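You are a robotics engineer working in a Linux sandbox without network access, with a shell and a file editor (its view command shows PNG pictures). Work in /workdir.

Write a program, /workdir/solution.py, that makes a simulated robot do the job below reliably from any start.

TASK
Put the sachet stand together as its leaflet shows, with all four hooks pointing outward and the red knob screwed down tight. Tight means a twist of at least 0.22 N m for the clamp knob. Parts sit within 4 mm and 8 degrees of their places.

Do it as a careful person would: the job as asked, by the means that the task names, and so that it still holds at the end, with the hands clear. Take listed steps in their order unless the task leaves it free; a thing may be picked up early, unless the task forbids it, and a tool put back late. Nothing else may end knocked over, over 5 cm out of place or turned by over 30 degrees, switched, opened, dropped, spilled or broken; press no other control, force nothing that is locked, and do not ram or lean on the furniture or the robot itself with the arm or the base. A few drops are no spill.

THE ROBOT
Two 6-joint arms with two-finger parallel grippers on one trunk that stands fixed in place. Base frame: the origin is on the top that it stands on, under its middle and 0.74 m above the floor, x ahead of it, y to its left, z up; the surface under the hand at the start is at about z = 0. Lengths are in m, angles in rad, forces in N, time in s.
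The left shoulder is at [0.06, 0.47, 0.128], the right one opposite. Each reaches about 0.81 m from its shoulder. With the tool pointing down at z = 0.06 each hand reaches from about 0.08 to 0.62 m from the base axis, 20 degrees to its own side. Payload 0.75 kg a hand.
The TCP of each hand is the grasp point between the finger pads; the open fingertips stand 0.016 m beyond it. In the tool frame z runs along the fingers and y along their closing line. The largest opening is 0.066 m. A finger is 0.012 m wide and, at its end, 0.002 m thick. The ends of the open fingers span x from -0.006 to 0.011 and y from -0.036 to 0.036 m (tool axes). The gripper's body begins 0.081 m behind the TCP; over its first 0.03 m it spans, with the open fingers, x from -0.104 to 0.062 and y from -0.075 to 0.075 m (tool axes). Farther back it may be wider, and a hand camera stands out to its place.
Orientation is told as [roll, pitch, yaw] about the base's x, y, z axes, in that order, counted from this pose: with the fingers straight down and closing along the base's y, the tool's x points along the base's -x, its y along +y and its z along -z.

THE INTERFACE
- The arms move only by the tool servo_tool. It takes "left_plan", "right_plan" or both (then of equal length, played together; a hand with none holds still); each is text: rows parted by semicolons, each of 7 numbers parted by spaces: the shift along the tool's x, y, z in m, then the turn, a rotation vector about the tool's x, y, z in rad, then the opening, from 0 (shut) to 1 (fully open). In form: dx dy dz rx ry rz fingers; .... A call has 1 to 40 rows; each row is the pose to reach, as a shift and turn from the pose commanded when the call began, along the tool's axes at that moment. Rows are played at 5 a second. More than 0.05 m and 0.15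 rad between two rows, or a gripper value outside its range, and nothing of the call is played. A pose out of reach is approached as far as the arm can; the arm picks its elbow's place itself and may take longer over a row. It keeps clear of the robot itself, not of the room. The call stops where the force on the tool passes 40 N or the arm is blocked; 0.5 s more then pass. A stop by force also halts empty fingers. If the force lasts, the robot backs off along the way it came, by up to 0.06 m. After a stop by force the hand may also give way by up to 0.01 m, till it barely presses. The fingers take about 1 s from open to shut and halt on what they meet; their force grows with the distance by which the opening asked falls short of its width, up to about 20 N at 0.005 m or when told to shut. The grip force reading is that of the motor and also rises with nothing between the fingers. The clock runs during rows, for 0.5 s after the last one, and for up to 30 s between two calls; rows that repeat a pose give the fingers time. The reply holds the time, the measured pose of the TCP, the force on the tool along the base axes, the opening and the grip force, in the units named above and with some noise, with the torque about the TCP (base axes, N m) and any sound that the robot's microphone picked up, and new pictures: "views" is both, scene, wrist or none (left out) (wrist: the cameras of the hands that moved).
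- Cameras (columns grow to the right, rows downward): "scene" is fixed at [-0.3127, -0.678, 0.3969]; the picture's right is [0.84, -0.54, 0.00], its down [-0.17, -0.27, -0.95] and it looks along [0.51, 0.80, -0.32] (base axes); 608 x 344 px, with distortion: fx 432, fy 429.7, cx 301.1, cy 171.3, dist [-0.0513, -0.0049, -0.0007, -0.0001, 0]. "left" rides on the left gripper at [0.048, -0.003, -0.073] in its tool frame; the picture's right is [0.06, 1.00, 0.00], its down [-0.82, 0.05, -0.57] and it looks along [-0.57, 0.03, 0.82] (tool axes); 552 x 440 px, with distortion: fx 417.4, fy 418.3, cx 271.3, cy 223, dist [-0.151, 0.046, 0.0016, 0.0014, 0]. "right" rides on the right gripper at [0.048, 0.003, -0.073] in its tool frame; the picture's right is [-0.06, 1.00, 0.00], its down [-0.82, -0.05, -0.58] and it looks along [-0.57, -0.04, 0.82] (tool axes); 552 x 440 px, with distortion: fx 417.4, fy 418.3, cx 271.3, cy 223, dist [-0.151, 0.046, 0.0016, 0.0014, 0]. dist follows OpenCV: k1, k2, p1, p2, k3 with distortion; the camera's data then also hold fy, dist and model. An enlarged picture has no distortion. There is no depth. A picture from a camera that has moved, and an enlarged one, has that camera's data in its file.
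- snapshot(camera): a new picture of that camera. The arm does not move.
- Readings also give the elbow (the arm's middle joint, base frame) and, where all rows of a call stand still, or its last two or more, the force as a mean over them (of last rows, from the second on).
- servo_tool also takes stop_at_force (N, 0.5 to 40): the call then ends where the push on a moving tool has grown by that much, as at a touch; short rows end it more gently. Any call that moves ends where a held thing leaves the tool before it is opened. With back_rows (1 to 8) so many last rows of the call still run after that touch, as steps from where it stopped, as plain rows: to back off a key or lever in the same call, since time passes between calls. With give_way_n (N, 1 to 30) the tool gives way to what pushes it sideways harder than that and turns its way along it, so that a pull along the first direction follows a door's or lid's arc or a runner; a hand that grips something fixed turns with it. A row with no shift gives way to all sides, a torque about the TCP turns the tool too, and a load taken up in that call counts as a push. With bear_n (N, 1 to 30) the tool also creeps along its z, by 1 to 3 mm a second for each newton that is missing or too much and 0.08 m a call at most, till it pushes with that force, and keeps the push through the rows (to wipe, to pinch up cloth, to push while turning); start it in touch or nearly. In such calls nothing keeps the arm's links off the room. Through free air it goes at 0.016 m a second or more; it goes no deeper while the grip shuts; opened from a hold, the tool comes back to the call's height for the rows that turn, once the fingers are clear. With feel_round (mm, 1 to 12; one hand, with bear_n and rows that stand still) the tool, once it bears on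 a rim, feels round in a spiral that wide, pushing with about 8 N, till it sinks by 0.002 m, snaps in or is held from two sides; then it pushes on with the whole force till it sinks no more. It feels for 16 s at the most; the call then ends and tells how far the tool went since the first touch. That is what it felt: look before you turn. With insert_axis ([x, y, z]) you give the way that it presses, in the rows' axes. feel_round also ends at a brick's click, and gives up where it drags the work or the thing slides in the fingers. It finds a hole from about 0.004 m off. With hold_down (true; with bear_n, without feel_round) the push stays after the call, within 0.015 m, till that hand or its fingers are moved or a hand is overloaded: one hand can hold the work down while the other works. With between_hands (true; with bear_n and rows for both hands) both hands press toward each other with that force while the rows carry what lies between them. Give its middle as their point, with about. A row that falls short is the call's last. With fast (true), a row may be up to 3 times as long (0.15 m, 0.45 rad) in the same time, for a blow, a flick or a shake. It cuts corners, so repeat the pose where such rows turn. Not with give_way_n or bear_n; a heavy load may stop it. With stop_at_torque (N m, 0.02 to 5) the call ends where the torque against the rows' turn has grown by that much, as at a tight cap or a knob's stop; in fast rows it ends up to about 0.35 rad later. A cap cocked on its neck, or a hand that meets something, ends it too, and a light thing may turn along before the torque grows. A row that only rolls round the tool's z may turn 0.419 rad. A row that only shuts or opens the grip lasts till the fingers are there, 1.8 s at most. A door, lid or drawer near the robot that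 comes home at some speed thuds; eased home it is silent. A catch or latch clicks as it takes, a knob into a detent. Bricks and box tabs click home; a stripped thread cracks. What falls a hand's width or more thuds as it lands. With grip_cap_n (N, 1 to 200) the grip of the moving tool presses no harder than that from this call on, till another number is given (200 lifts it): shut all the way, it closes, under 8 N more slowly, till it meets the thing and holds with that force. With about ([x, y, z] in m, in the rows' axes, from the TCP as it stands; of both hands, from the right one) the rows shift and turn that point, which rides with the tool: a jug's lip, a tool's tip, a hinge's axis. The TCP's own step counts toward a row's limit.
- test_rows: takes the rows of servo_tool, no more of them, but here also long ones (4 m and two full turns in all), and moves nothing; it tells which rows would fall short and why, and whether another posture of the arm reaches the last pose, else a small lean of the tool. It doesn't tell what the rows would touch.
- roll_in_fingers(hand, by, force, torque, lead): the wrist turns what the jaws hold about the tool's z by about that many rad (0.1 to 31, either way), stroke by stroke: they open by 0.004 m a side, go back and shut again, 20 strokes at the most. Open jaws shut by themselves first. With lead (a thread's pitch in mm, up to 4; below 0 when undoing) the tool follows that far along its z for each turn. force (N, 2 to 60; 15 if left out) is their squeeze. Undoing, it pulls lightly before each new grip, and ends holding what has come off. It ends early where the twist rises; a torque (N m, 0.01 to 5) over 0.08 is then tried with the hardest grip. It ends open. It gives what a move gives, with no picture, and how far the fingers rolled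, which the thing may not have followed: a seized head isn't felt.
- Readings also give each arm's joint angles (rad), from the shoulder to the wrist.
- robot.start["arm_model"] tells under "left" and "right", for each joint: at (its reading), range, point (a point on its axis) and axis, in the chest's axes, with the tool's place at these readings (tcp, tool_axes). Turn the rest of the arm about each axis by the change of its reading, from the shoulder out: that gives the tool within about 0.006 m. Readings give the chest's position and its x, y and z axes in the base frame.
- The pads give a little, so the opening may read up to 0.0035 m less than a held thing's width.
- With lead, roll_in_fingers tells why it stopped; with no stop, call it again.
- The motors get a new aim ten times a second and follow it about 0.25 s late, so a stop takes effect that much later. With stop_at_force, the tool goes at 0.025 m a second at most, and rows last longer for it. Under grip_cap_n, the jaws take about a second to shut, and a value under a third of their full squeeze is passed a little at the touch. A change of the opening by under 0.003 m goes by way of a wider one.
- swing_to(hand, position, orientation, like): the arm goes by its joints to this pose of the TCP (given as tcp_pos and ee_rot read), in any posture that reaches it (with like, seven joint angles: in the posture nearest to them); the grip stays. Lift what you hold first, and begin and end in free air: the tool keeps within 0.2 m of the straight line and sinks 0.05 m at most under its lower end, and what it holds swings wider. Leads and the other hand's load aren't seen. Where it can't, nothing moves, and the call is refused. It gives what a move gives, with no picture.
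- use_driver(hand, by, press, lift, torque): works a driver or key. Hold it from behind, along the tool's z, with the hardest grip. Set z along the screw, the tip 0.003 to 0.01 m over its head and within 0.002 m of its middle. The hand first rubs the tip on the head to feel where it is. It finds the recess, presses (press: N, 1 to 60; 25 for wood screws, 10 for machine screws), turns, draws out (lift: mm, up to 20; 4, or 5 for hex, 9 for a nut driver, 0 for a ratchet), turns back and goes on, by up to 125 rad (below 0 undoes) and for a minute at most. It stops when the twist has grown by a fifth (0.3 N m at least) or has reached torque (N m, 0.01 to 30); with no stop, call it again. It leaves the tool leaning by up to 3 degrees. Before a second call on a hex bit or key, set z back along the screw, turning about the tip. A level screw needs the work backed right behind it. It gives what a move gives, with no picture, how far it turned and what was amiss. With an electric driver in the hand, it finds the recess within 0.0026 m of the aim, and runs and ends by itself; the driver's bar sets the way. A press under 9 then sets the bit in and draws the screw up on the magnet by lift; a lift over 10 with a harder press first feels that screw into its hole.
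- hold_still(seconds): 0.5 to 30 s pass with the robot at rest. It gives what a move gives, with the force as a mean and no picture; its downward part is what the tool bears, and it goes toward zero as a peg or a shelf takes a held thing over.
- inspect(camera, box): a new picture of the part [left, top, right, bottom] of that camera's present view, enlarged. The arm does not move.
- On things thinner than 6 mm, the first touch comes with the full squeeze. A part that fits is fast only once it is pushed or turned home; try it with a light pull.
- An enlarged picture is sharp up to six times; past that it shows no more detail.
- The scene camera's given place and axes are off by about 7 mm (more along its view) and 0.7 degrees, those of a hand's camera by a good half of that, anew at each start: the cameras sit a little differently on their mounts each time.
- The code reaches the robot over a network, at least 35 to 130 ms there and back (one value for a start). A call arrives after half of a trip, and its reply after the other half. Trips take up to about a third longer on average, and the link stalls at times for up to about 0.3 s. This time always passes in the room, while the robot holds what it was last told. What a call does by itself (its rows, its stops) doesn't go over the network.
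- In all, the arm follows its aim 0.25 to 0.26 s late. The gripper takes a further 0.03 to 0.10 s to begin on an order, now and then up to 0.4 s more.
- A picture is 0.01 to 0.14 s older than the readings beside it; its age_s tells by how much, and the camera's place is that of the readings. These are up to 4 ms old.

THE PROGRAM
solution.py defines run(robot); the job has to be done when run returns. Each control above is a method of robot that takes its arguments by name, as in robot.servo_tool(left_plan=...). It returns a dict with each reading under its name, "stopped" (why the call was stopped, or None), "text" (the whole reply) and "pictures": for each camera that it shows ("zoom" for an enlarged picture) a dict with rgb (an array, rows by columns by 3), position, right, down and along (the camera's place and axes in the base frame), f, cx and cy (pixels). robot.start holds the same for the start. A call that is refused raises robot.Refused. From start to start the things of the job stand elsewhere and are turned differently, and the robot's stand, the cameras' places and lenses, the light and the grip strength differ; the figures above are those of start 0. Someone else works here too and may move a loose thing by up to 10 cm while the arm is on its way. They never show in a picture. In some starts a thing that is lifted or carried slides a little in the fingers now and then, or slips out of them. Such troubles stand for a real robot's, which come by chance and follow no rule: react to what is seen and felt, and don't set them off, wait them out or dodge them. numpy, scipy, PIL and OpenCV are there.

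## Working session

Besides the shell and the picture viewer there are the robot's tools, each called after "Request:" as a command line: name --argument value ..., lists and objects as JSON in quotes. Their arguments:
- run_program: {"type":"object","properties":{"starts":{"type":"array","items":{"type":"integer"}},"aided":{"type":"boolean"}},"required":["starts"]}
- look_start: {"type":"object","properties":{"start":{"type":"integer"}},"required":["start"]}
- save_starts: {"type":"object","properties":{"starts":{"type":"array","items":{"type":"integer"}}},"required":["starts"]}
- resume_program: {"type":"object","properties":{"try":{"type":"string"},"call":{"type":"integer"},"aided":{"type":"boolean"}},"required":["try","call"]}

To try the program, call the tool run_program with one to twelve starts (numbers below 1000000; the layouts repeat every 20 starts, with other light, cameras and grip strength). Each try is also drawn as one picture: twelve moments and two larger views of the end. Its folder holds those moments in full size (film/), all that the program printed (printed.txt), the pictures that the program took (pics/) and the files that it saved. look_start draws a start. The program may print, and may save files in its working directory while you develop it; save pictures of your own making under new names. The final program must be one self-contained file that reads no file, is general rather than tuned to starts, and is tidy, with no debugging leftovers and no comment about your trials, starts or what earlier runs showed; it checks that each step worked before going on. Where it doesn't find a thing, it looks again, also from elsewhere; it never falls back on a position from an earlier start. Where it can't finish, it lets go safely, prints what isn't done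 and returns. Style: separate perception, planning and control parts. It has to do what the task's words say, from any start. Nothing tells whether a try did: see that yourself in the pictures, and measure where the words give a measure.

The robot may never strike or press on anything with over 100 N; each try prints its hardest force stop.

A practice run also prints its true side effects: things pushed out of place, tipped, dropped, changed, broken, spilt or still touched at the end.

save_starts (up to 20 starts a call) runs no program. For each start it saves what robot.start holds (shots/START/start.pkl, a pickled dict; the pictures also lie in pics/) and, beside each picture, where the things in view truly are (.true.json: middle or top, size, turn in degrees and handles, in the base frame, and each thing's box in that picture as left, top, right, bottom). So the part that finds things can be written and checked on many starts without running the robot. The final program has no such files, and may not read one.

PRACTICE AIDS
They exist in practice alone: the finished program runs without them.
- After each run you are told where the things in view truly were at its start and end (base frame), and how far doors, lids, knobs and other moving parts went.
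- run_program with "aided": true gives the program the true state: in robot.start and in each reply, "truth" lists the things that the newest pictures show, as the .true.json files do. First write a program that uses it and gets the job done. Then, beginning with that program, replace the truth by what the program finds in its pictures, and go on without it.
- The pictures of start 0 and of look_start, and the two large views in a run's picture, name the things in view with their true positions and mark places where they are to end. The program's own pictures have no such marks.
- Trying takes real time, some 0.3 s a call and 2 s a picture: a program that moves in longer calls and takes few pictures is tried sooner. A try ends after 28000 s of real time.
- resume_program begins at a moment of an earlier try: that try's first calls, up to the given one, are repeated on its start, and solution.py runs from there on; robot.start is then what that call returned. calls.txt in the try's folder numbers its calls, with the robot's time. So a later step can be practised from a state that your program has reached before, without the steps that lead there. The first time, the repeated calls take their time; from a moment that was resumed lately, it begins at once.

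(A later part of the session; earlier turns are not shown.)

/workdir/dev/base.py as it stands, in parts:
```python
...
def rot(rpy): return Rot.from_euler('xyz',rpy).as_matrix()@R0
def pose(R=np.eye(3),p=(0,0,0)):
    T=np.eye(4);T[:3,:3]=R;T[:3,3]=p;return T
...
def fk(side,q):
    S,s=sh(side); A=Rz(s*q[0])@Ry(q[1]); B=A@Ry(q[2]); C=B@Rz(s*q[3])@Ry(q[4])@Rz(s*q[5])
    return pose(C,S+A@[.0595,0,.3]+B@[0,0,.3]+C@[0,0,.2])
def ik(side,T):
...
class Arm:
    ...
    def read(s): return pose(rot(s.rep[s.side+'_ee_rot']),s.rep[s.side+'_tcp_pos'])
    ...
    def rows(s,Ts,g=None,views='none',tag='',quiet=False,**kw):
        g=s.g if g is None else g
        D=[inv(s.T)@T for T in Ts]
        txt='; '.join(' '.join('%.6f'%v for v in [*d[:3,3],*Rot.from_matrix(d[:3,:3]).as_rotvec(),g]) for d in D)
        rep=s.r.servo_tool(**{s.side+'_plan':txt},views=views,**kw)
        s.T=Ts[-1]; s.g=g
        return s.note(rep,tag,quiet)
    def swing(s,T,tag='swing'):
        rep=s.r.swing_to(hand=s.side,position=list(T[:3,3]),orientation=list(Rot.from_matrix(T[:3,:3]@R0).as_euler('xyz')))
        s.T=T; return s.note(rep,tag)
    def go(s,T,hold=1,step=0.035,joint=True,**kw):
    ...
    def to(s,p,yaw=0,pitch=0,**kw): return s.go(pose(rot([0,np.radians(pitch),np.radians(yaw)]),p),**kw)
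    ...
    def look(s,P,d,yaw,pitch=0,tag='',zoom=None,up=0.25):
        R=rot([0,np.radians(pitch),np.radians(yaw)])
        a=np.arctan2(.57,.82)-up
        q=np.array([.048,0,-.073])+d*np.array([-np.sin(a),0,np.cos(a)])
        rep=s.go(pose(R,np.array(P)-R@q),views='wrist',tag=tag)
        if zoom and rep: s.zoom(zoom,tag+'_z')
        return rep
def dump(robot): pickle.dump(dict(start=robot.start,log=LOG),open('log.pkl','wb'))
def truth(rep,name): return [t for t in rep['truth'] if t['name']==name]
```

```bash
cd /workdir && cat src/*.py
```

```text
"""Assemble the sachet stand: foot, post, hub, clamp knob and four hooks."""

import itertools

import cv2
import numpy as np
from scipy.spatial import ConvexHull
from scipy.spatial.transform import Rotation

# ======================================================================================
# Geometry
# ======================================================================================

MM = 1e-3
DEG = np.pi / 180
X, Y, Z = np.eye(3)
DOWN = np.diag([-1.0, 1.0, -1.0])  # tool axes with the fingers straight down


def pose(rotation=np.eye(3), position=(0, 0, 0)):
    frame = np.eye(4)
    frame[:3, :3], frame[:3, 3] = rotation, position
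    return frame


def shift(*position):
    return pose(position=np.ravel(position))


def turn(axis, angle):
    """Pure rotation about an axis through the origin."""
    return pose(cv2.Rodrigues(np.asarray(axis, float) * angle)[0])


def inv(frame):
    return pose(frame[:3, :3].T, -frame[:3, :3].T @ frame[:3, 3])


def apply(frame, points):
    return np.asarray(points) @ frame[:3, :3].T + frame[:3, 3]


def twist_of(frame):
    """Shift and rotation vector of a frame, as six numbers."""
    return np.r_[frame[:3, 3], Rotation.from_matrix(frame[:3, :3]).as_rotvec()]


def frame_of(twist):
    return pose(cv2.Rodrigues(np.asarray(twist[3:], float))[0], twist[:3])


def blend(start, end, share):
    return start @ frame_of(twist_of(inv(start) @ end) * share)


def unit(vector):
    return vector / np.maximum(np.linalg.norm(vector, axis=-1, keepdims=True), 1e-12)


def cross_matrix(v):
    return np.array([[0, -v[2], v[1]], [v[2], 0, -v[0]], [-v[1], v[0], 0]])


def adjoint(frame):
    rotation = frame[:3, :3]
    return np.block([[rotation, cross_matrix(frame[:3, 3]) @ rotation], [np.zeros((3, 3)), rotation]])


def angle_between(a, b):
    return np.arccos(np.clip(unit(a) @ unit(b), -1, 1))


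def aligning(a, b):
    """Smallest rotation that takes direction a to direction b."""
    return turn(unit(np.cross(a, b)), angle_between(a, b))


def heading(vector):
    return np.arctan2(vector[1], vector[0])


def wrap(angle, period=2 * np.pi):
    return (angle + period / 2) % period - period / 2


def distance(a, b):
    return np.linalg.norm(a[:3, 3] - b[:3, 3])


def spread(mm, degrees):
    """Standard deviations of a pose; each argument is one number or one per axis."""
    return np.r_[np.broadcast_to(mm, 3) * MM, np.broadcast_to(degrees, 3) * DEG]


# ======================================================================================
# Shapes: unions of convex solids, measured in mm
# ======================================================================================

PLAIN, YELLOW, RED, WOOD, WIRE = range(5)  # paints, which tell how an outline is recognised


class Solid:
    """Convex hull of some points, with its face planes and its edges, which may be rounded off."""

    def __init__(self, points, paint=PLAIN, rounding=0.0, drawn=True):
        self.points = np.asarray(points, float) * MM
        hull = ConvexHull(self.points)
        self.planes = np.unique(hull.equations.round(7), axis=0)
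        self.centre = self.points.mean(0)
        self.radius = np.linalg.norm(self.points - self.centre, axis=1).max()
        for point in self.points if rounding else ():
            normals = self.planes[np.abs(self.planes @ np.r_[point, 1]) < 1e-6, :3]
            point -= np.linalg.lstsq(normals, np.full(len(normals), rounding * MM), rcond=None)[0]
        self.edges = []  # end, end, normal, normal, is a crease, paint, rounding
        for face, (corners, neighbours) in enumerate(zip(hull.simplices, hull.neighbors)):
            for k, other in enumerate(neighbours):
                n, m = hull.equations[face, :3], hull.equations[other, :3]
                if drawn and other > face and n @ m < 1 - 1e-6:
                    self.edges.append((*np.delete(corners, k), n, m, n @ m < 0.64, paint, rounding * MM))

    def gap(self, points):
        """Lower bound of the distance from points to the solid; negative inside."""
        return (points @ self.planes[:, :3].T + self.planes[:, 3]).max(1)

    def hides(self, eye, points, margin):
        """Which points lie behind the solid, grown by margin, when seen from eye."""
        rays = points - eye
        lengths = np.linalg.norm(rays, axis=1)
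        miss = np.linalg.norm(np.cross(rays, self.centre - eye), axis=1) / lengths
        hidden = miss < self.radius + 3 * abs(margin)
        slope = rays[hidden] @ self.planes[:, :3].T
        slope[np.abs(slope) < 1e-12] = 1e-12
        crossing = (margin - self.planes[:, :3] @ eye - self.planes[:, 3]) / slope
        enter = np.where(slope < 0, crossing, 0).max(1)
        leave = np.where(slope > 0, crossing, np.inf).min(1)
        hidden[hidden] = (enter < leave) & (enter < 1 - 0.3 * MM / lengths[hidden])
        return hidden


class Rim:
    """Closed line on a flat face, such as the mouth of a hole."""

    def __init__(self, points, normal=Z):
        self.points = np.asarray(points, float) * MM
        count = len(self.points)
        self.edges = [(k, (k + 1) % count, normal, normal, True, PLAIN, 0.0) for k in range(count)]


class Shape:
    def __init__(self, solids, rims=()):
        self.solids = solids
        pieces = [*solids, *rims]
        self.points = np.vstack([piece.points for piece in pieces])
        first = np.cumsum([0] + [len(piece.points) for piece in pieces])
        rows = [(first[k] + e[0], first[k] + e[1], *e[2:], k) for k, piece in enumerate(pieces) for e in piece.edges]
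        (self.tail, self.head, self.left, self.right,
         self.crease, self.paint, self.rounding, self.owner) = map(np.array, zip(*rows))


def rectangle(length, width, z, x=0.0, y=0.0):
    return [(x + i * length / 2, y + j * width / 2, z) for i, j in ((1, 1), (-1, 1), (-1, -1), (1, -1))]


def circle(radius, z, sides=24):
    angles = np.arange(sides) * 2 * np.pi / sides
    return [(radius * np.cos(a), radius * np.sin(a), z) for a in angles]


def box(length, width, bottom, top, x=0.0, y=0.0):
    return rectangle(length, width, bottom, x, y) + rectangle(length, width, top, x, y)


def rod(start, end, radius):
    tilt = aligning(Z, np.subtract(end, start))
    ring = apply(tilt, circle(radius, 0, 12))
    return np.vstack([ring + start, ring + end])


def ball(centre, radius):
    rings = [circle(radius * np.cos(a), radius * np.sin(a), 12) for a in np.linspace(-75, 75, 6) * DEG]
    return np.vstack(rings) + centre


# ======================================================================================
# Perception: fitting shapes to the edges in pictures
# ======================================================================================


class Body:
    """A rigid thing with a pose; one without a shape is a camera."""

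    def __init__(self, shape, frame, name="", margin=0.0):
        self.shape, self.frame, self.name, self.margin = shape, frame, name, margin


class View:
    """One picture, with its lens and the colour maps that the edge search reads."""

    def __init__(self, picture, camera, white=None):
        self.camera = camera
        self.rgb = picture["rgb"]
        self.size = np.array(self.rgb.shape[1::-1])
        self.focal = np.array([picture["f"], picture.get("fy", picture["f"])])
        self.centre = np.array([picture["cx"], picture["cy"]])
        self.dist = np.asarray(picture.get("dist", np.zeros(5)), float)
        colour = cv2.GaussianBlur(self.rgb.astype(np.float32), (0, 0), 0.7) / np.float32(1 if white is None else white)
        r, g, b = np.moveaxis(colour, 2, 0)
        total = r + g + b + 30
        yellow = np.clip(((g - b) - 0.6 * np.abs(r - g)) / total * 6 - 0.25, 0, 1)
        red = np.clip(((r - g) - np.maximum(g - b, 0)) / total * 6 - 0.2, 0, 1)
        wood = np.clip((r - b) / total * 8 - 0.3, 0, 1)
        self.shade = np.sqrt(colour / 255 + 0.01)
        self.tint = np.dstack([yellow, red, wood]).astype(np.float32)
        self.fields = {}

    def edge_fields(self, coarse):
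        """Smoothed edge directions on a grid that is coarse pixels wide: two maps for each paint."""
        if coarse not in self.fields:
            gx, gy = (cv2.Sobel(self.shade, -1, i, 1 - i, scale=0.25) for i in (1, 0))
            power = (gx * gx + gy * gy).sum(2) + 0.025 ** 2
            maps = [(gx * gx - gy * gy).sum(2) / power, 2 * (gx * gy).sum(2) / power]
            for tint in np.moveaxis(self.tint, 2, 0):
                gx, gy = (cv2.Sobel(tint, -1, i, 1 - i, scale=-0.25) for i in (1, 0))
                maps += [g / np.sqrt(gx * gx + gy * gy + 0.15 ** 2) for g in (gx, gy)]
            self.fields[coarse] = np.array([cv2.GaussianBlur(m, (0, 0), 0.6 * coarse)[::coarse, ::coarse] for m in maps])
        return self.fields[coarse]

    def project(self, points):
        """Pixels of points that are given in the camera's axes."""
        x, y = (points[:, :2] / np.maximum(points[:, 2:], 1e-3)).T
        k1, k2, p1, p2, _ = self.dist
        r2 = np.minimum(x * x + y * y, 1.5)
        scale = 1 + k1 * r2 + k2 * r2 * r2
        bent = np.c_[x * scale + 2 * p1 * x * y + p2 * (r2 + 2 * x * x), y * scale + 2 * p2 * x * y + p1 * (r2 + 2 * y * y)]
        return bent * self.focal + self.centre

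    def pixels(self, points):
        return self.project(apply(inv(self.camera.frame), np.atleast_2d(points)))

    def on_level(self, pixels, height):
        """Points at this height that the pixels show."""
        matrix = np.array([[self.focal[0], 0, self.centre[0]], [0, self.focal[1], self.centre[1]], [0, 0, 1]])
        flat = cv2.undistortPoints(np.reshape(pixels, (-1, 1, 2)).astype(float), matrix, self.dist)[:, 0]
        rays = np.c_[flat, np.ones(len(flat))] @ self.camera.frame[:3, :3].T
        eye = self.camera.frame[:3, 3]
        return eye + rays * (height - eye[2]) / np.minimum(rays[:, 2:], -1e-3)

    def contains(self, pixels, border=3):
        return ((pixels >= border) & (pixels <= self.size - 1 - border)).all(-1)


def unhidden(eye, points, blockers):
    free = np.ones(len(points), bool)
    for body in blockers:
        back = inv(body.frame)
        local_eye, local = apply(back, eye), apply(back, points)
        for solid in body.shape.solids:
            free[free] = ~solid.hides(local_eye, local[free], body.margin)
    return free


class Outline:
    """Sample points on the edges of a body that a view should show."""

    def __init__(self, view, body, blockers=(), step=5.0):
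        shape = body.shape
        to_camera = inv(view.camera.frame) @ body.frame
        eye = inv(to_camera)[:3, 3]
        tail, head = shape.points[shape.tail], shape.points[shape.head]
        sight = unit(eye - (tail + head) / 2)
        left, right = (shape.left * sight).sum(1), (shape.right * sight).sum(1)
        border = left * right < 0
        edges = np.flatnonzero(border | (shape.crease & (left > 0.05) & (right > 0.05)))
        depth = np.minimum(apply(to_camera, tail[edges])[:, 2], apply(to_camera, head[edges])[:, 2])
        across = np.linalg.norm(np.cross(head[edges] - tail[edges], sight[edges]), axis=1)
        steps = np.minimum(across * view.focal[0] / np.maximum(depth, 0.04) / step, 250)
        counts = np.diff(np.floor(np.r_[0.5, 0.5 + np.cumsum(steps)])).astype(int)
        edge = np.repeat(edges, counts)
        rank = np.arange(len(edge)) - np.repeat(np.cumsum(counts) - counts, counts)
        share = ((rank + 0.5) / np.repeat(counts, counts))[:, None]
        points = tail[edge] * (1 - share) + head[edge] * share
        bulge = unit(shape.left[edge] + shape.right[edge])
        sideways = unit(np.cross(head[edge] - tail[edge], eye - points))
        bulge[border[edge]] = (sideways * np.sign((sideways * bulge).sum(1, keepdims=True)))[border[edge]]
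        points += bulge * shape.rounding[edge, None]
        seen = apply(to_camera, points)
        keep = (seen[:, 2] > 0.015) & view.contains(view.project(seen))
        for k, solid in enumerate(shape.solids):
            test = keep & (shape.owner[edge] != k)
            buried = (solid.gap(points[test]) < 0.05 * MM) & (shape.owner[edge[test]] < len(shape.solids))
            keep[test] = ~(buried | solid.hides(eye, points[test], 0.0))
        others = [other for other in blockers if other is not body]
        keep[keep] = unhidden(view.camera.frame[:3, 3], apply(body.frame, points[keep]), others)
        self.view, self.body = view, body
        self.edge, self.share, self.points, self.bulge = edge[keep], share[keep], points[keep], bulge[keep]
        self.weight = np.where(shape.paint[self.edge] == WIRE, 0.04, np.where(border[self.edge], 1.0, 0.5))
        self.paint = np.where(border[self.edge], shape.paint[self.edge], PLAIN)
        self.pixels = view.project(seen[keep])

        def moved(direction):
            return view.project(apply(to_camera, self.points + 0.1 * MM * unit(direction))) - self.pixels

        self.along = unit(moved(head[self.edge] - tail[self.edge]))
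        self.normals = self.along[:, ::-1] * (1, -1)
        outward = (moved(self.bulge) * self.normals).sum(1)
        self.normals[outward < 0] *= -1

    def contrast(self, reach):
        """Strength of an edge at each whole-pixel offset along each normal."""
        offsets = np.arange(-reach - 1, reach + 2)

        def slopes(image):
            total = 0
            for side in (-1.5, 0, 1.5):
                at = (self.pixels + side * self.along)[:, None] + offsets[:, None] * self.normals[:, None]
                total = total + cv2.remap(image, at.astype(np.float32), None, cv2.INTER_LINEAR,
                                          borderMode=cv2.BORDER_REPLICATE)
            return (total[:, :-2] - total[:, 2:]) / 3

        strength = np.linalg.norm(slopes(self.view.shade), axis=2)
        tint = slopes(self.view.tint)
        for paint in (YELLOW, RED, WOOD):
            rows = self.paint == paint
            falling = cv2.blur(tint[rows, :, paint - 1], (3, 1)) if rows.any() else 0
            strength[rows] *= 0.35 + np.clip(falling * 6, -0.3, 1.5)
        return strength

    def match(self, reach):
        """Find the picture's edge near each sample; sets found (pixels) and trust (0 to 1)."""
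        self.found, self.trust = self.pixels, np.zeros(len(self.pixels))
        if len(self.pixels):
            strength = self.contrast(reach + 1)
            before, middle, after = strength[:, :-2], strength[:, 1:-1], strength[:, 2:]
            offsets = np.arange(-reach, reach + 1)
            merit = np.sqrt(middle) * ((middle >= before) & (middle > after)) * np.exp(-(offsets / (reach + 1.0)) ** 2)
            best = np.arange(len(merit)), merit.argmax(1)
            a, b, c = before[best], middle[best], after[best]
            offset = offsets[best[1]] + np.clip(0.5 * (c - a) / np.maximum(2 * b - a - c, 1e-6), -0.5, 0.5)
            self.found = self.pixels + offset[:, None] * self.normals
            self.trust = np.clip((b - 0.012) / 0.04, 0, 1) * (merit[best] > 0)
        return self

    def best_shift(self, reach, coarse=2):
        """The shift in pixels that lays the outline best on the picture's edges, and its score."""
        if len(self.pixels) < 8:
            return np.zeros(2), 0.0
        cells = int(np.ceil(reach / coarse))
        fields = np.pad(self.view.edge_fields(coarse), ((0, 0), (cells, cells + 1), (cells, cells + 1)))
        windows = np.lib.stride_tricks.sliding_window_view(fields, (2 * cells + 1,) * 2, (1, 2))
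        total = np.zeros((2 * cells + 1,) * 2, np.float32)
        for (u, v), (x, y), paint in zip(np.rint(self.pixels / coarse).astype(int), self.normals.tolist(), self.paint):
            if paint in (YELLOW, RED, WOOD):
                total += 1.5 * x * windows[2 * paint, v, u] + 1.5 * y * windows[2 * paint + 1, v, u]
            else:
                total += (x * x - y * y) * windows[0, v, u] + 2 * x * y * windows[1, v, u]
        offsets = np.arange(-cells, cells + 1)
        total *= 1 - 0.08 * (offsets ** 2 + offsets[:, None] ** 2) / cells ** 2
        row, column = np.unravel_index(total.argmax(), total.shape)
        return offsets[[column, row]] * float(coarse), float(total.max()) / (len(self.pixels) + 10)

    def misfit(self):
        """Distances in pixels to the found edges, and their change with the body's and the camera's pose."""
        to_camera = inv(self.view.camera.frame) @ self.body.frame
        seen = apply(to_camera, self.points)
        errors = ((self.view.project(seen) - self.found) * self.normals).sum(1)
        scaled = self.normals * self.view.focal / seen[:, 2:]
        pull = np.c_[scaled, -(scaled * seen[:, :2]).sum(1) / seen[:, 2]]
        local = pull @ to_camera[:3, :3]
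        return errors, np.c_[local, np.cross(self.points, local)], -np.c_[pull, np.cross(seen, pull)]

    def support(self):
        """Share of the samples that lie on an edge of the picture."""
        hits = self.trust * (np.abs(self.misfit()[0]) < 1.5)
        return float(hits @ self.weight / (self.weight.sum() + 2))


class Tie:
    """Expected pose of a body, in the axes of an anchor body or of the base, and how sure it is."""

    def __init__(self, body, sigma, anchor=None, frame=None):
        self.body, self.sigma, self.anchor = body, sigma, anchor
        self.frame = self.present() if frame is None else frame

    def present(self):
        return self.body.frame if self.anchor is None else inv(self.anchor.frame) @ self.body.frame

    def misfit(self):
        errors = twist_of(inv(self.frame) @ self.present()) / self.sigma
        return errors, np.diag(1 / self.sigma), -adjoint(inv(self.present())) / self.sigma[:, None]


def fit(sights, ties, blockers=(), reaches=(8, 5, 3, 2), step=5.0):
    """Move the tied bodies and cameras until each (view, body) in sights lies on the picture's edges.

    Returns the support of each sight.
    """
    free = list({id(tie.body): tie.body for tie in ties}.values())
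    column = {id(body): 6 * k for k, body in enumerate(free)}
    for reach in reaches:
        outlines = [Outline(view, body, blockers, step).match(reach) for view, body in sights]
        for scale in (0.5 * reach, 0.35 * reach, 0.25 * reach):
            terms = [(*tie.misfit(), tie.body, tie.anchor, np.ones(6)) for tie in ties]
            for outline in outlines:
                errors, by_body, by_camera = outline.misfit()
                weights = outline.weight * outline.trust / (1 + (errors / scale) ** 2) ** 2 / (2 * scale) ** 2
                terms.append((errors, by_body, by_camera, outline.body, outline.view.camera, weights))
            normal, gradient = np.zeros((6 * len(free),) * 2), np.zeros(6 * len(free))
            for errors, by_first, by_second, first, second, weights in terms:
                jacobian = np.zeros((len(errors), len(gradient)))
                for body, block in ((first, by_first), (second, by_second)):
                    if id(body) in column:
                        jacobian[:, column[id(body)]:column[id(body)] + 6] = block
                normal += jacobian.T @ (jacobian * weights[:, None])
                gradient += jacobian.T @ (errors * weights)
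            for body, change in zip(free, np.linalg.solve(normal, -gradient).reshape(-1, 6)):
                body.frame = body.frame @ frame_of(change)
    return [outline.support() for outline in outlines]
```

```bash
cd /workdir && cat dev/base.py dev/lib.py dev/cal.py
```

```text
import numpy as np, time, pickle
from scipy.spatial.transform import Rotation as Rot
np.set_printoptions(precision=4,suppress=True,linewidth=170)
R0=np.diag([-1.,1,-1])
def rot(rpy): return Rot.from_euler('xyz',rpy).as_matrix()@R0
def pose(R=np.eye(3),p=(0,0,0)):
    T=np.eye(4);T[:3,:3]=R;T[:3,3]=p;return T
inv=np.linalg.inv
def Ry(a): c,s=np.cos(a),np.sin(a); return np.array([[c,0,s],[0,1,0],[-s,0,c]])
def Rz(a): c,s=np.cos(a),np.sin(a); return np.array([[c,-s,0],[s,c,0],[0,0,1]])
LO=np.array([-3.05,-1.81,0.035,-3.05,-1.83,-3.05]);HI=np.array([3.05,1.22,3.1,3.05,2.199,3.05])
def sh(side): return np.array([.06,.47 if side=='left' else -.47,.128]),(-1 if side=='left' else 1)
def fk(side,q):
    S,s=sh(side); A=Rz(s*q[0])@Ry(q[1]); B=A@Ry(q[2]); C=B@Rz(s*q[3])@Ry(q[4])@Rz(s*q[5])
    return pose(C,S+A@[.0595,0,.3]+B@[0,0,.3]+C@[0,0,.2])
def ik(side,T):
    S,s=sh(side); w=T[:3,3]-.2*T[:3,2]-S; a=np.hypot(.0595,.3); g=np.arctan2(.0595,.3); d=np.linalg.norm(w)
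    c=(d*d-a*a-.09)/(2*a*.3)
    if abs(c)>1: return None
    e=np.arccos(c); q1=np.arctan2(w[1],w[0]); q2=np.arctan2(np.hypot(w[0],w[1]),w[2])-np.arctan2(.3*np.sin(e),a+.3*np.cos(e))-g; q3=e+g
    M=(Rz(q1)@Ry(q2+q3)).T@T[:3,:3]
    q5=np.arccos(np.clip(M[2,2],-1,1));q4=np.arctan2(M[1,2],M[0,2]);q6=np.arctan2(M[2,1],-M[2,0])
    if abs(q4)>2.2: q4-=np.pi*np.sign(q4);q5=-q5;q6-=np.pi*np.sign(q6)
    q=np.array([s*q1,q2,q3,s*q4,q5,s*q6])
    return q if (q>LO).all() and (q<HI).all() else None
LOG=[]
class Arm:
    def __init__(s,robot,side):
        s.r=robot; s.side=side; s.rep=robot.start; s.T=s.read(); s.g=1.0
    def read(s): return pose(rot(s.rep[s.side+'_ee_rot']),s.rep[s.side+'_tcp_pos'])
    def q(s): return np.delete(s.rep[s.side+'_joint angles'],2)
    def note(s,rep,tag,quiet=False):
        s.rep=rep; LOG.append(dict(side=s.side,T=s.T,g=s.g,rep=rep,tag=tag))
        extra=[l for l in rep['text'].split('\n') if not l.startswith(('left_','right_','chest','time_s','left joints','right joints'))]
        qc=ik(s.side,s.T)
        if not quiet: print(s.side[0],tag,'err',np.round((s.read()-s.T)[:3,3]*1e3,1),'dq',None if qc is None else np.round((s.q()-qc)*1e3).astype(int),'F',rep[s.side+'_force'],rep[s.side+'_wrist_torque'],'op',rep[s.side+'_opening'],rep['stopped'] or '',extra or '')
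        return rep
    def rows(s,Ts,g=None,views='none',tag='',quiet=False,**kw):
        g=s.g if g is None else g
        D=[inv(s.T)@T for T in Ts]
        txt='; '.join(' '.join('%.6f'%v for v in [*d[:3,3],*Rot.from_matrix(d[:3,:3]).as_rotvec(),g]) for d in D)
        rep=s.r.servo_tool(**{s.side+'_plan':txt},views=views,**kw)
        s.T=Ts[-1]; s.g=g
        return s.note(rep,tag,quiet)
    def swing(s,T,tag='swing'):
        rep=s.r.swing_to(hand=s.side,position=list(T[:3,3]),orientation=list(Rot.from_matrix(T[:3,:3]@R0).as_euler('xyz')))
        s.T=T; return s.note(rep,tag)
    def go(s,T,hold=1,step=0.035,joint=True,**kw):
        q0=ik(s.side,s.T);q1=ik(s.side,T)
        if q1 is None: print('UNREACHABLE',kw.get('tag'),T[:3,3]); return None
        n=1
        while True:
            if joint:
                Ts=[fk(s.side,q0+(q1-q0)*k/n) for k in range(n+1)]
                for k in range(n+1): Ts[k][:3,3]=s.T[:3,3]+(T[:3,3]-s.T[:3,3])*k/n
            else:
                w=Rot.from_matrix(s.T[:3,:3].T@T[:3,:3]).as_rotvec()
                Ts=[pose(s.T[:3,:3]@Rot.from_rotvec(w*k/n).as_matrix(),s.T[:3,3]+(T[:3,3]-s.T[:3,3])*k/n) for k in range(n+1)]
            D=[inv(a)@b for a,b in zip(Ts,Ts[1:])]
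            if all(np.linalg.norm(d[:3,3])<step and Rot.from_matrix(d[:3,:3]).magnitude()<.145 for d in D): break
            n+=1
        Ts=Ts[1:]+[Ts[-1]]*hold
        while len(Ts)>40: s.rows(Ts[:30],quiet=True); Ts=Ts[30:]
        return s.rows(Ts,**kw)
    def to(s,p,yaw=0,pitch=0,**kw): return s.go(pose(rot([0,np.radians(pitch),np.radians(yaw)]),p),**kw)
    def by(s,d,**kw): return s.go(pose(p=d)@s.T,**kw)
    def zoom(s,box,tag='',cam=None):
        rep=s.r.inspect(camera=cam or s.side,box=box)
        LOG.append(dict(side=s.side,T=s.T,g=s.g,rep=rep,tag=tag)); return rep
    def look(s,P,d,yaw,pitch=0,tag='',zoom=None,up=0.25):
        R=rot([0,np.radians(pitch),np.radians(yaw)])
        a=np.arctan2(.57,.82)-up
        q=np.array([.048,0,-.073])+d*np.array([-np.sin(a),0,np.cos(a)])
        rep=s.go(pose(R,np.array(P)-R@q),views='wrist',tag=tag)
        if zoom and rep: s.zoom(zoom,tag+'_z')
        return rep
def dump(robot): pickle.dump(dict(start=robot.start,log=LOG),open('log.pkl','wb'))
def truth(rep,name): return [t for t in rep['truth'] if t['name']==name]
import glob,pickle,sys,os,json,time
_files=sorted(glob.glob('/workdir/src/[0-9]*.py'))
for _f in _files: exec(compile(open(_f).read(),_f,'exec'))
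np.set_printoptions(precision=4,suppress=True,linewidth=190)
from PIL import Image
def campose(p):
    R=np.array([p['right'],p['down'],p['along']]).T; u,_,v=np.linalg.svd(R); return pose(u@v,p['position'])
def draw(view,bodies,blockers=(),scale=2,reach=2,label=''):
    im=cv2.resize(view.rgb,None,fx=scale,fy=scale,interpolation=cv2.INTER_CUBIC)
    for b in bodies:
        o=Outline(view,b,blockers,4).match(reach)
        if not len(o.pixels): continue
        e=np.abs(o.misfit()[0])
        for p,t,ee in zip(o.pixels,o.trust,e):
            c=(0,255,0) if t>.5 and ee<1 else (0,200,255) if t>.3 and ee<2 else (255,0,255)
            cv2.circle(im,tuple((((p+.5)*scale-.5)*8).astype(int)),8 if scale>1 else 6,c,-1,cv2.LINE_AA,3)
    cv2.putText(im,label,(4,14),0,.45,(255,0,255),1,cv2.LINE_AA)
    return im
def sheet(ims,out,cols=3):
    h=max(i.shape[0] for i in ims);w=max(i.shape[1] for i in ims);cols=min(cols,len(ims))
    W=np.zeros((h*((len(ims)+cols-1)//cols),w*cols,3),np.uint8)
    for k,i in enumerate(ims): W[k//cols*h:k//cols*h+i.shape[0],k%cols*w:k%cols*w+i.shape[1]]=i
    Image.fromarray(W).save(out)
def tw(T): t=twist_of(T); return np.r_[t[:3]*1e3,t[3:]/DEG].round(2)
exec(open('/workdir/dev/lib.py').read())
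from scipy.optimize import least_squares
def readpose(r,side): return pose(Rotation.from_euler('xyz',r[side+'_ee_rot']).as_matrix()@DOWN,r[side+'_tcp_pos'])
def finger_shape(op):
    S=[]
    for s in(-1,1):
        P=[(x,s*(y+op/2),z) for x,y,z in [(6.5,0,21.7),(-3.1,0,21.7),(6.5,2,21.7),(-3.1,2,21.7),(27,4.6,-35),(27,4.6,-48),(27,22,-35),(27,22,-48),(-24,4.6,-35),(-24,22,-35),(-16,5,-75),(18,5,-75),(18,22,-75),(-16,22,-75)]]
        S.append(Solid(P))
    return Shape(S)
def loadviews(run,tags,idx=None):
    d=pickle.load(open(run+'/log.pkl','rb')); out=[]; last=None
    for e in d['log']:
        r=e['rep']
        if e['side']+'_tcp_pos' in r: last=r
        if not r.get('pictures'): continue
        if tags and e['tag'].replace('_z','') not in tags: continue
        z='zoom' in r['pictures']
        p=r['pictures']['zoom' if z else e['side']]
        v=View(p,Body(None,campose(p))); v.tag=e['tag']; v.side=e['side']; v.read=readpose(last,e['side']); v.op=last[e['side']+'_opening']*1e3; v.rep=last; v.zoom=z; v.cam0=campose(p)
        v.mount=inv(v.read)@v.cam0
        out.append(v)
    return out
def fingers_of(v,margin=.003): return Body(finger_shape(v.op),v.camera.frame@inv(v.mount),margin=margin)
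def aim(v,bodies,reach,coarse=3,rolls=(-3,0,3),depths=(0,)):
    best=None; C=v.camera.frame
    for a in rolls:
      for dz in depths:
        v.camera.frame=C@turn(Z,a*DEG)@shift(0,0,dz)
        os_=[Outline(v,b,[fingers_of(v)]+bodies,6) for b in bodies]; o=os_[0]
        for k in('pixels','normals','paint'): setattr(o,k,np.concatenate([getattr(x,k) for x in os_]))
        s,sc=o.best_shift(reach,coarse)
        if best is None or sc>best[0]:
            m=(o.pixels.mean(0)-v.centre)/v.focal if len(o.pixels) else np.zeros(2)
            best=(sc,v.camera.frame@aligning(np.r_[m+s/v.focal,1],np.r_[m,1]))
    v.camera.frame=best[1]; return best[0]
def calibrate(build,P,free,views,frames,reaches=(5,3,2,2),extra=(),verbose=True):
    """views[i] sees shape at frames[i]; each camera pose free"""
    P=dict(P)
    for reach in reaches:
        S=build(**P); O=[]
        for v,F in zip(views,frames):
            O.append(Outline(v,Body(S,F),[fingers_of(v),*extra],4).match(reach))
        J=[];r=[];w=[];n=len(free);m=len(views)
        SS=[build(**{**P,k:P[k]+.01}) for k in free]; dS=[s.points-S.points for s in SS]; dr=[dict(zip(s.owner,s.rounding)) for s in SS]
        x=np.zeros(n+6*m)
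        for i,o in enumerate(O):
            if len(o.pixels)==0: continue
            e,Jb,Jc=o.misfit(); j=np.zeros((len(e),n+6*m)); j[:,n+6*i:n+6*i+6]=Jc
            for k in range(n):
                dp=(dS[k][S.tail[o.edge]]*(1-o.share)+dS[k][S.head[o.edge]]*o.share+o.bulge*(np.array([dr[k][w] for w in S.owner[o.edge]])-S.rounding[o.edge])[:,None])/.01
                j[:,k]=(Jb[:,:3]*dp).sum(1)
            J.append(j);r.append(e);w.append(o.trust*o.weight)
        J=np.vstack(J);r=np.concatenate(r);w0=np.concatenate(w)
        for it in range(6):
            e=r+J@x; w=w0/(1+(e/(.35*reach))**2)**2
            H=J.T@(J*w[:,None])+np.diag(np.r_[np.full(n,.3),np.tile(1/spread(5,3)**2,m)])
            x=-np.linalg.solve(H,J.T@(w*r))
        for k,f in enumerate(free): P[f]+=x[k]
        for i,v in enumerate(views): v.camera.frame=v.camera.frame@frame_of(x[n+6*i:n+6*i+6])
    sd=np.sqrt(np.diag(np.linalg.inv(H)))
    if verbose: print({f:'%.2f+-%.2f'%(P[f],sd[k]) for k,f in enumerate(free)},'rms %.2f'%np.sqrt((w*e*e).sum()/w.sum()))
    return P
```

View /workdir/start0/pics/000_scene.png

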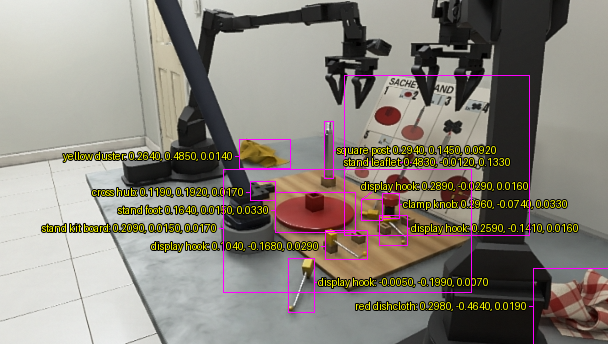

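```bash
cd /workdir && ls start0/pics shots/0 shots/0/pics && cat shots/0/pics/000_scene.true.json | head -c 5000; ls runs/006_start13; cat runs/006_start13/calls.txt | head -20
```

```text
shots/0:
pics
start.pkl

shots/0/pics:
000_left.json
000_left.png
000_left.true.json
000_right.json
000_right.png
000_right.true.json
000_scene.json
000_scene.png
000_scene.true.json

start0/pics:
000_left.json
000_left.png
000_right.json
000_right.png
000_scene.json
000_scene.png
{"time_s": 0.0, "things": [{"name": "stand foot", "centre": [0.164, 0.015, 0.033], "size": [0.17, 0.17, 0.048], "yaw": -90.0, "tilt": 0, "foot_top_z": [0.009, 0.057], "box": [275, 192, 355, 232]}, {"name": "square post", "centre": [0.294, 0.145, 0.092], "size": [0.016, 0.016, 0.165], "yaw": -90.0, "tilt": 0, "foot_top_z": [0.009, 0.174], "box": [324, 121, 333, 178]}, {"name": "cross hub", "centre": [0.119, 0.192, 0.017], "size": [0.082, 0.082, 0.016], "yaw": 177.0, "tilt": 0, "foot_top_z": [0.009, 0.025], "box": [250, 181, 275, 200]}, {"name": "display hook", "centre": [0.104, -0.168, 0.029], "size": [0.103, 0.014, 0.037], "yaw": -90.0, "tilt": 0, "foot_top_z": [0.01, 0.047], "box": [325, 230, 367, 259]}, {"name": "display hook", "centre": [-0.005, -0.199, 0.007], "size": [0.103, 0.014, 0.037], "yaw": -139.0, "tilt": 16, "foot_top_z": [-0.025, 0.04], "box": [288, 258, 314, 312]}, {"name": "display hook", "centre": [0.259, -0.141, 0.016], "size": [0.103, 0.014, 0.037], "yaw": -107.0, "tilt": 90, "foot_top_z": [0.009, 0.023], "box": [379, 215, 407, 245]}, {"name": "display hook", "centre": [0.289, -0.029, 0.016], "size": [0.103, 0.014, 0.037], "yaw": 40.0, "tilt": 90, "foot_top_z": [0.009, 0.023], "box": [361, 199, 382, 220]}, {"name": "clamp knob", "centre": [0.296, -0.074, 0.033], "size": [0.035, 0.035, 0.047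], "yaw": -74.0, "tilt": 0, "foot_top_z": [0.009, 0.056], "box": [382, 193, 399, 218]}, {"name": "stand leaflet", "centre": [0.483, -0.012, 0.133], "size": [0.42, 0.193, 0.265], "yaw": -89.0, "tilt": 0, "foot_top_z": [0.0, 0.265], "box": [344, 75, 529, 235]}, {"name": "stand kit board", "centre": [0.209, 0.015, 0.017], "size": [0.5, 0.3, 0.034], "yaw": -90.0, "tilt": 0, "foot_top_z": [0.0, 0.034], "box": [223, 169, 471, 292]}, {"name": "red dishcloth", "centre": [0.298, -0.464, 0.019], "corners": [[0.227, -0.419, 0.009], [0.312, -0.547, 0.002], [0.389, -0.479, 0.008], [0.324, -0.393, 0.006]], "top_z": 0.063, "box": [533, 268, 613, 344]}, {"name": "yellow duster", "centre": [0.264, 0.485, 0.014], "corners": [[0.229, 0.538, 0.017], [0.242, 0.376, 0.001], [0.329, 0.385, 0.004], [0.316, 0.553, 0.007]], "top_z": 0.05, "box": [239, 139, 290, 168]}]}calls.txt
film
film.png
log.pkl
pics
printed.txt
solution.py
1 1.2 s swing_to
2 3.4 s swing_to
3 7.8 s servo_tool
4 10.3 s servo_tool
5 11.7 s servo_tool
6 12.8 s servo_tool
7 13.8 s servo_tool
8 14.8 s servo_tool
9 15.7 s servo_tool
10 15.8 s inspect
11 17.4 s servo_tool
12 19.4 s servo_tool
13 22.3 s servo_tool
14 22.4 s inspect
15 25.4 s servo_tool
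16 26.4 s servo_tool
17 26.4 s inspect
18 28.0 s servo_tool
```

```bash
cd /workdir
python3 - <<'E'
exec(open('dev/base.py').read())
for k in range(0,20,3):
    s=pickle.load(open(f'shots/{k}/start.pkl','rb'))
    for side in('left','right'):
        q=np.delete(s[side+'_joint angles'],2); T=fk(side,q)
        print(k,side,(T[:3,3]-s[side+'_tcp_pos'])*1e3,s['chest position'],end=' | ')
    print()
print(s.keys()); print({k:(v if k!='rgb' else v.shape) for k,v in s['pictures']['left'].items()})
E
cat dev/base.py > solution.py; cat >> solution.py <<'E'
C=np.array([0,.021,.010,0,0,0]);W=np.array([.006,.024,.02,.01,.012,.008])
def runup(a,T,s,lag,margin,tag,views='wrist',n=2):
    q=ik(a.side,T)
    pre=q-s*margin-(lag+2*s*W); end=q-lag
    qs=[pre,pre]+[pre+(end-pre)*(k+1)/n for k in range(n)]+[end]
    a.rows([fk(a.side,x) for x in qs],views=views,tag=tag,quiet=True)
    qr=ik(a.side,a.read())
    print(tag,'err mm',np.round((a.read()-T)[:3,3]*1e3,1),'dq',np.round((qr-q)*1e3,1),'lag',np.round((qr-end)*1e3,1))
    return qr-end
def run(robot):
    rng=np.random.default_rng(0)
    P=np.array(truth(robot.start,'stand foot')[0]['centre'])
    L,R=Arm(robot,'left'),Arm(robot,'right')
    R.swing(pose(rot([0,0,.6]),[.25,-.36,.3])); L.swing(pose(rot([0,0,-.3]),[.3,.15,.3]))
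    for k,(d,yaw,pitch) in enumerate([(.36,-70,0),(.36,-20,0),(.36,-120,0),(.38,-70,-25),(.4,-30,-20),(.4,-110,-20),(.36,-160,0),(.36,20,10),(.33,-70,10)]):
        L.look(P,d,yaw,pitch,tag='look%d'%k)
    T0=pose(rot([0,0,np.radians(-110)]),P+[.012,.05,.17])
    L.go(T0,tag='base')
    s=np.sign(ik('left',pose(p=[0,0,-.01])@T0)-ik('left',T0)); s[s==0]=1; s[[0,3,5]]=1; print('s',s)
    for sign,margin,n,count in((1,.008,2,7),(-1,.008,2,3),(1,.015,4,6)):
        lag=C-sign*s*W
        for k in range(count):
            T=T0@pose(Rot.from_rotvec(rng.uniform(-1,1,3)*.015).as_matrix(),rng.uniform(-1,1,3)*.003)
            lag=runup(L,T,sign*s,lag,margin,'ru%d_%d_%d'%(sign,n,k),n=n)
    for k in range(6):
        T=pose(p=[0,0,-.003])@T; end=ik('left',T)-lag
        L.rows([fk('left',end)]*2,tag='down%d'%k,views='wrist',quiet=True)
        print('down err',np.round((L.read()-T)[:3,3]*1e3,1),np.round((ik('left',L.read())-end)*1e3,1))
    L.to([.25,.36,.3],yaw=-40)
    for k,(d,yaw,pitch) in enumerate([(.36,70,0),(.36,20,0),(.36,120,0),(.38,70,-25),(.4,30,-20),(.4,110,-20),(.36,160,0),(.36,-20,10)]):
        R.look(P,d,yaw,pitch,tag='rlook%d'%k)
    dump(robot)
E
```

```text
0 left [-0.3873 -0.4807 -0.0166] [-0.0, -0.0002, 0.1282] | 0 right [-0.6311 -0.1999 -0.0033] [-0.0, -0.0002, 0.1282] | 
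3 left [ 0.515  -0.1771 -0.343 ] [0.0, 0.0, 0.1278] | 3 right [-0.7039  0.1512 -0.5842] [0.0, 0.0, 0.1278] | 
6 left [-0.3897 -0.1181  0.2931] [-0.0001, -0.0, 0.128] | 6 right [-0.2602  0.0672 -0.3317] [-0.0001, -0.0, 0.128] | 
9 left [-0.5838  0.0288 -0.3148] [-0.0, -0.0, 0.128] | 9 right [-0.8651  0.2908  0.1783] [-0.0, -0.0, 0.128] | 
12 left [-0.5869 -0.1722 -0.0506] [-0.0, 0.0001, 0.128] | 12 right [-0.2877 -0.1986 -0.5166] [-0.0, 0.0001, 0.128] | 
15 left [-0.1298 -0.318  -0.8662] [0.0001, -0.0, 0.1281] | 15 right [-0.0009 -0.1239 -0.836 ] [0.0001, -0.0, 0.1281] | 
18 left [ 0.0306  0.0072 -0.0403] [0.0001, 0.0001, 0.128] | 18 right [-0.1085  0.3895 -0.4597] [0.0001, 0.0001, 0.128] | 
dict_keys(['stopped', 'text', 'time_s', 'left_tcp_pos', 'left_ee_rot', 'left_force', 'left_wrist_torque', 'left_opening', 'left_finger_force', 'left_joint angles', 'left_elbow', 'right_tcp_pos', 'right_ee_rot', 'right_force', 'right_wrist_torque', 'right_opening', 'right_finger_force', 'right_joint angles', 'right_elbow', 'chest position', 'chest axes', 'pictures', 'arm_model'])
{'position': array([0.2921, 0.0979, 0.2998]), 'right': array([-0.0595,  0.9982,  0.0113]), 'down': array([0.8216, 0.0425, 0.5686]), 'along': array([ 0.567 ,  0.0432, -0.8226]), 'f': 417.4, 'cx': 271.3, 'cy': 223.0, 'fy': 418.3, 'dist': array([-0.151 ,  0.046 ,  0.0016,  0.0014,  0.    ]), 'model': 'radial', 'age_s': 0.048, 'rgb': (440, 552, 3)}
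```

Request:
run_program --starts '[0,3]' --aided true

```text
start 0: the program crashed; ended at 33 s after 14 calls; force stops 0; side effects: none; picture: runs/007_start0/film.png
truly, at the start (base frame, m): stand foot middle [0.164, 0.015, 0.033], turned -90.0 degrees; square post middle [0.294, 0.145, 0.092], turned -90.0 degrees; cross hub middle [0.119, 0.192, 0.017], turned 177.0 degrees; display hook middle [0.104, -0.168, 0.029], turned -90.0 degrees; display hook middle [-0.005, -0.199, 0.007], turned -139.0 degrees; display hook middle [0.259, -0.141, 0.016], turned -107.0 degrees; display hook middle [0.289, -0.029, 0.016], turned 40.0 degrees; clamp knob middle [0.296, -0.074, 0.033], turned -74.0 degrees; stand leaflet middle [0.483, -0.012, 0.133], turned -89.0 degrees; stand kit board middle [0.209, 0.015, 0.017], turned -90.0 degrees; red dishcloth middle [0.298, -0.464, 0.019]; yellow duster middle [0.264, 0.485, 0.014]
truly, at the end (base frame, m): stand foot middle [0.164, 0.015, 0.033], turned -90.0 degrees; square post middle [0.294, 0.145, 0.092], turned -90.0 degrees; cross hub middle [0.119, 0.192, 0.017], turned 177.0 degrees; display hook middle [0.104, -0.168, 0.029], turned -90.0 degrees; display hook middle [-0.005, -0.199, 0.007], turned -139.0 degrees; display hook middle [0.259, -0.141, 0.016], turned -107.0 degrees; display hook middle [0.289, -0.029, 0.016], turned 40.0 degrees; clamp knob middle [0.296, -0.074, 0.033], turned -74.0 degrees; stand kit board middle [0.209, 0.015, 0.017], turned -90.0 degrees; red dishcloth middle [0.298, -0.464, 0.019]; stand leaflet middle [0.483, -0.012, 0.133], turned -89.0 degrees
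r swing err [ 3.6  3.5 -3.1] dq [ 4 20 -3  0 -5  5] F [5.1, 3.4, 3.8] [0.09, -0.24, -0.01] op 0.066  
l swing err [  4.3  -3.6 -18.7] dq [-2 37 17  0 -7  3] F [-0.1, 0.2, -5.1] [-0.2, -0.15, 0.04] op 0.0661  
l look0 err [ 0.6 -0.5 -7.7] dq [-1 11 14  0 -2  5] F [-1.4, 5.0, -4.0] [-0.02, 0.04, 0.01] op 0.0661  
l look1 err [ 0.3  0.6 -5.2] dq [  0  -3  24   0 -12  -5] F [-1.3, 13.1, -8.0] [-0.27, 0.02, -0.01] op 0.0661  
l look2 err [  1.   -5.4 -15.5] dq [ 3 36  2 -2  2  3] F [4.6, -13.5, 7.7] [0.22, 0.16, -0.01] op 0.0661  
l look3 err [ 0.5 -1.  -6. ] dq [-5 22  0  4  7 -8] F [1.8, -6.7, 4.8] [0.25, 0.06, 0.04] op 0.0661  
l look4 err [-0.2  1.6 -5.8] dq [-2  0 17  8 -5 -2] F [4.1, 7.9, -6.2] [-0.19, 0.12, -0.15] op 0.0661  
l look5 err [ 2.1 -2.  -8.7] dq [ 4 25  2 -7  2  3] F [6.1, -6.5, 5.1] [0.23, 0.11, -0.07] op 0.0661  
l look6 err [ 1.4  1.2 -6.3] dq [ -5 -12  44   3 -21   1] F [-5.9, 14.0, -11.5] [-0.26, -0.09, 0.0] op 0.0661  
l look7 err [ 2.1 -1.  -5.9] dq [-3  7  9 -2 -3 -6] F [-4.2, 16.0, -9.8] [-0.24, -0.11, 0.03] op 0.0661  
l look8 err [  1.8  -6.2 -18.6] dq [-2 37  6  1 -7  7] F [4.5, -17.3, 6.6] [-0.17, 0.04, 0.01] op 0.0661  
l base err [ -0.6  -1.6 -16. ] dq [ 1 36  4  0  1  3] F [2.9, -12.4, 3.4] [0.25, 0.12, 0.04] op 0.0661  
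s [ 1.  1.  1.  1. -1.  1.]
ru1_2_0 err mm [-2.6 -1.6 -5. ] dq [ 4.6  8.4  4.9  4.8 -6.5  6.5] lag [-1.4  5.4 -5.1 -5.2  5.5 -1.5]
Traceback (most recent call last):
  File "solution.py", line 102, in run
    lag=runup(L,T,sign*s,lag,margin,'ru%d_%d_%d'%(sign,n,k),n=n)
  File "solution.py", line 84, in runup
    a.rows([fk(a.side,x) for x in qs],views=views,tag=tag,quiet=True)
    ~~~~~~^^^^^^^^^^^^^^^^^^^^^^^^^^^^^^^^^^^^^^^^^^^^^^^^^^^^^^^^^^^
  File "solution.py", line 42, in rows
    rep=s.r.servo_tool(**{s.side+'_plan':txt},views=views,**kw)
Refused: row 1 steps farther than a row can; nothing moved

start 3: the program ran to its end; ended at 67 s after 36 calls; force stops 0; side effects: none; picture: runs/007_start3/film.png
truly, at the start (base frame, m): stand foot middle [0.264, -0.035, 0.033], turned -90.0 degrees; square post middle [0.394, 0.095, 0.092], turned -90.0 degrees; cross hub middle [0.197, 0.169, 0.017], turned -162.0 degrees; display hook middle [0.213, -0.283, 0.011], turned 104.0 degrees; display hook middle [0.127, -0.142, 0.007], turned 84.0 degrees; display hook middle [0.369, -0.265, 0.016], turned -60.0 degrees; display hook middle [0.406, -0.05, 0.016], turned 17.0 degrees; clamp knob middle [0.409, 0.001, 0.033], turned 175.0 degrees; stand kit board middle [0.309, -0.035, 0.017], turned -90.0 degrees; stand leaflet middle [0.585, -0.017, 0.133], turned -89.0 degrees; yellow duster middle [0.364, 0.435, 0.014]; red dishcloth middle [0.398, -0.514, 0.019]
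truly, at the end (base frame, m): stand foot middle [0.264, -0.035, 0.033], turned -90.0 degrees; square post middle [0.394, 0.095, 0.092], turned -90.0 degrees; cross hub middle [0.197, 0.169, 0.017], turned -162.0 degrees; display hook middle [0.213, -0.283, 0.011], turned 104.0 degrees; display hook middle [0.127, -0.142, 0.007], turned 84.0 degrees; display hook middle [0.369, -0.265, 0.016], turned -60.0 degrees; display hook middle [0.406, -0.05, 0.016], turned 17.0 degrees; clamp knob middle [0.409, 0.001, 0.033], turned 175.0 degrees; yellow duster middle [0.364, 0.435, 0.014]; stand kit board middle [0.309, -0.035, 0.017], turned -90.0 degrees; stand leaflet middle [0.585, -0.017, 0.133], turned -89.0 degrees; red dishcloth middle [0.398, -0.514, 0.019]
-3.8  7.8  2.6 -5.3 -3.7] lag [-4.  46.  -2.9 -1.   4.7 -1.9]
ru1_2_4 err mm [-0.1 -0.   1.4] dq [ 0.5  1.1 -6.7 -0.7  5.6 -5.8] lag [-3.5 47.1 -9.6 -1.7 10.3 -7.7]
ru1_2_5 err mm [ 0.2 -0.1 -1.1] dq [-0.  -0.4  4.6 -0.7 -4.5  7.8] lag [-3.5 46.6 -5.  -2.4  5.9  0.1]
ru1_2_6 err mm [-0.4  0.1  0. ] dq [ 0.3 -5.   8.5  0.8 -6.5 -0.6] lag [-3.2 41.6  3.5 -1.6 -0.6 -0.6]
ru-1_2_0 err mm [4.3 1.2 1.3] dq [ -6.7   3.6 -10.6  -5.5   5.6  -8.9] lag [-0.7  0.6 19.4  4.5 -6.4 -0.9]
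ru-1_2_1 err mm [-0.5 -0.8  0.3] dq [  2.5   6.4 -11.9  -2.6   8.6   3.3] lag [1.8 7.  7.5 1.9 2.2 2.3]
ru-1_2_2 err mm [-1.2 -0.8 -1.4] dq [ 3.   1.8  1.7 -0.5 -1.8  3.3] lag [4.8 8.8 9.2 1.5 0.4 5.7]
ru1_4_0 err mm [-3.1 -2.2 -3. ] dq [  3.1  -0.8  11.4  11.2 -12.3   6.1] lag [-2.9 44.2  1.4  1.2 -0.3 -1.9]
ru1_4_1 err mm [-0.7 -0.  -0.3] dq [ 2.6  1.7 -1.8 -3.4  3.5 -0.3] lag [-0.3 46.  -0.4 -2.2  3.2 -2.2]
ru1_4_2 err mm [ 0.3 -0.1  1.3] dq [-0.8  1.1 -6.2  1.   3.8  3.2] lag [-1.1 47.  -6.5 -1.2  7.   1. ]
ru1_4_3 err mm [ 0.4  0.1 -0.9] dq [-0.6  1.2  0.9 -0.6 -0.8 -5.1] lag [-1.7 48.3 -5.7 -1.7  6.2 -4.1]
ru1_4_4 err mm [-0.   1.3 -0.7] dq [-1.5 -8.2 16.2  1.2 -9.8  1.9] lag [-3.3 40.1 10.6 -0.6 -3.6 -2.2]
ru1_4_5 err mm [-0.5 -3.  -0.2] dq [  5.4  15.4 -25.9  -5.4  12.1   3.8] lag [  2.2  55.5 -15.4  -6.    8.5   1.6]
down err [-2.9 -0.1  1.7] [ 5.5 44.7 -2.9 -1.3  1.2  7. ]
down err [-2.7  0.2  1.5] [ 4.6 48.8 -9.2 -0.6  8.4  6.3]
down err [-2.9  1.1  1.2] [ 3.9 44.7 -1.2  0.1  5.2  5.6]
down err [-2.7  0.5  2.6] [ 4.7 46.1 -8.3 -1.4  8.1  4.1]
down err [-2.   1.   1.4] [ 2.7 46.7 -5.3 -0.7  6.6  2.1]
down err [-2.6  2.2  1.4] [ 2.7 40.2  5.7 -0.7  2.1  2.1]
l  err [ 3.6 -2.8 -3.1] dq [ 6 23 -6 -3  0 -5] F [6.3, -3.7, 5.1] [-0.07, -0.12, -0.03] op 0.0662  
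r rlook0 err [-0.1 -2.6 -7.2] dq [ -1  -4  33  -2 -12   6] F [-4.9, -11.4, -9.1] [0.26, -0.05, 0.01] op 0.0662  
r rlook1 err [ 1.9 -1.4 -5.8] dq [-6  0 22  2 -7 -8] F [-4.2, -13.6, -10.1] [0.19, -0.1, 0.04] op 0.0662  
r rlook2 err [-1.3  0.6 -5.5] dq [ 4  4 13 -2 -1  7] F [-4.6, -7.8, -4.1] [-0.17, 0.14, -0.03] op 0.0662  
r rlook3 err [ 2.9  1.8 -5.9] dq [ -8  26  -5   3   7 -14] F [4.6, 5.6, 4.6] [-0.22, 0.08, 0.06] op 0.0662  
r rlook4 err [-0.8  0.8 -4.5] dq [ 1  9  4  3  0 -1] F [1.4, -9.6, -6.2] [0.21, 0.07, 0.09] op 0.0662  
r rlook5 err [-2.  -1.7 -6.4] dq [ 2 -2 21 -8 -2  2] F [-7.9, -4.2, -6.2] [-0.17, 0.1, -0.03] op 0.0662  
UNREACHABLE rlook6 [ 0.3373 -0.0617  0.2972]
UNREACHABLE rlook7 [ 0.235  -0.0244  0.3068]
```

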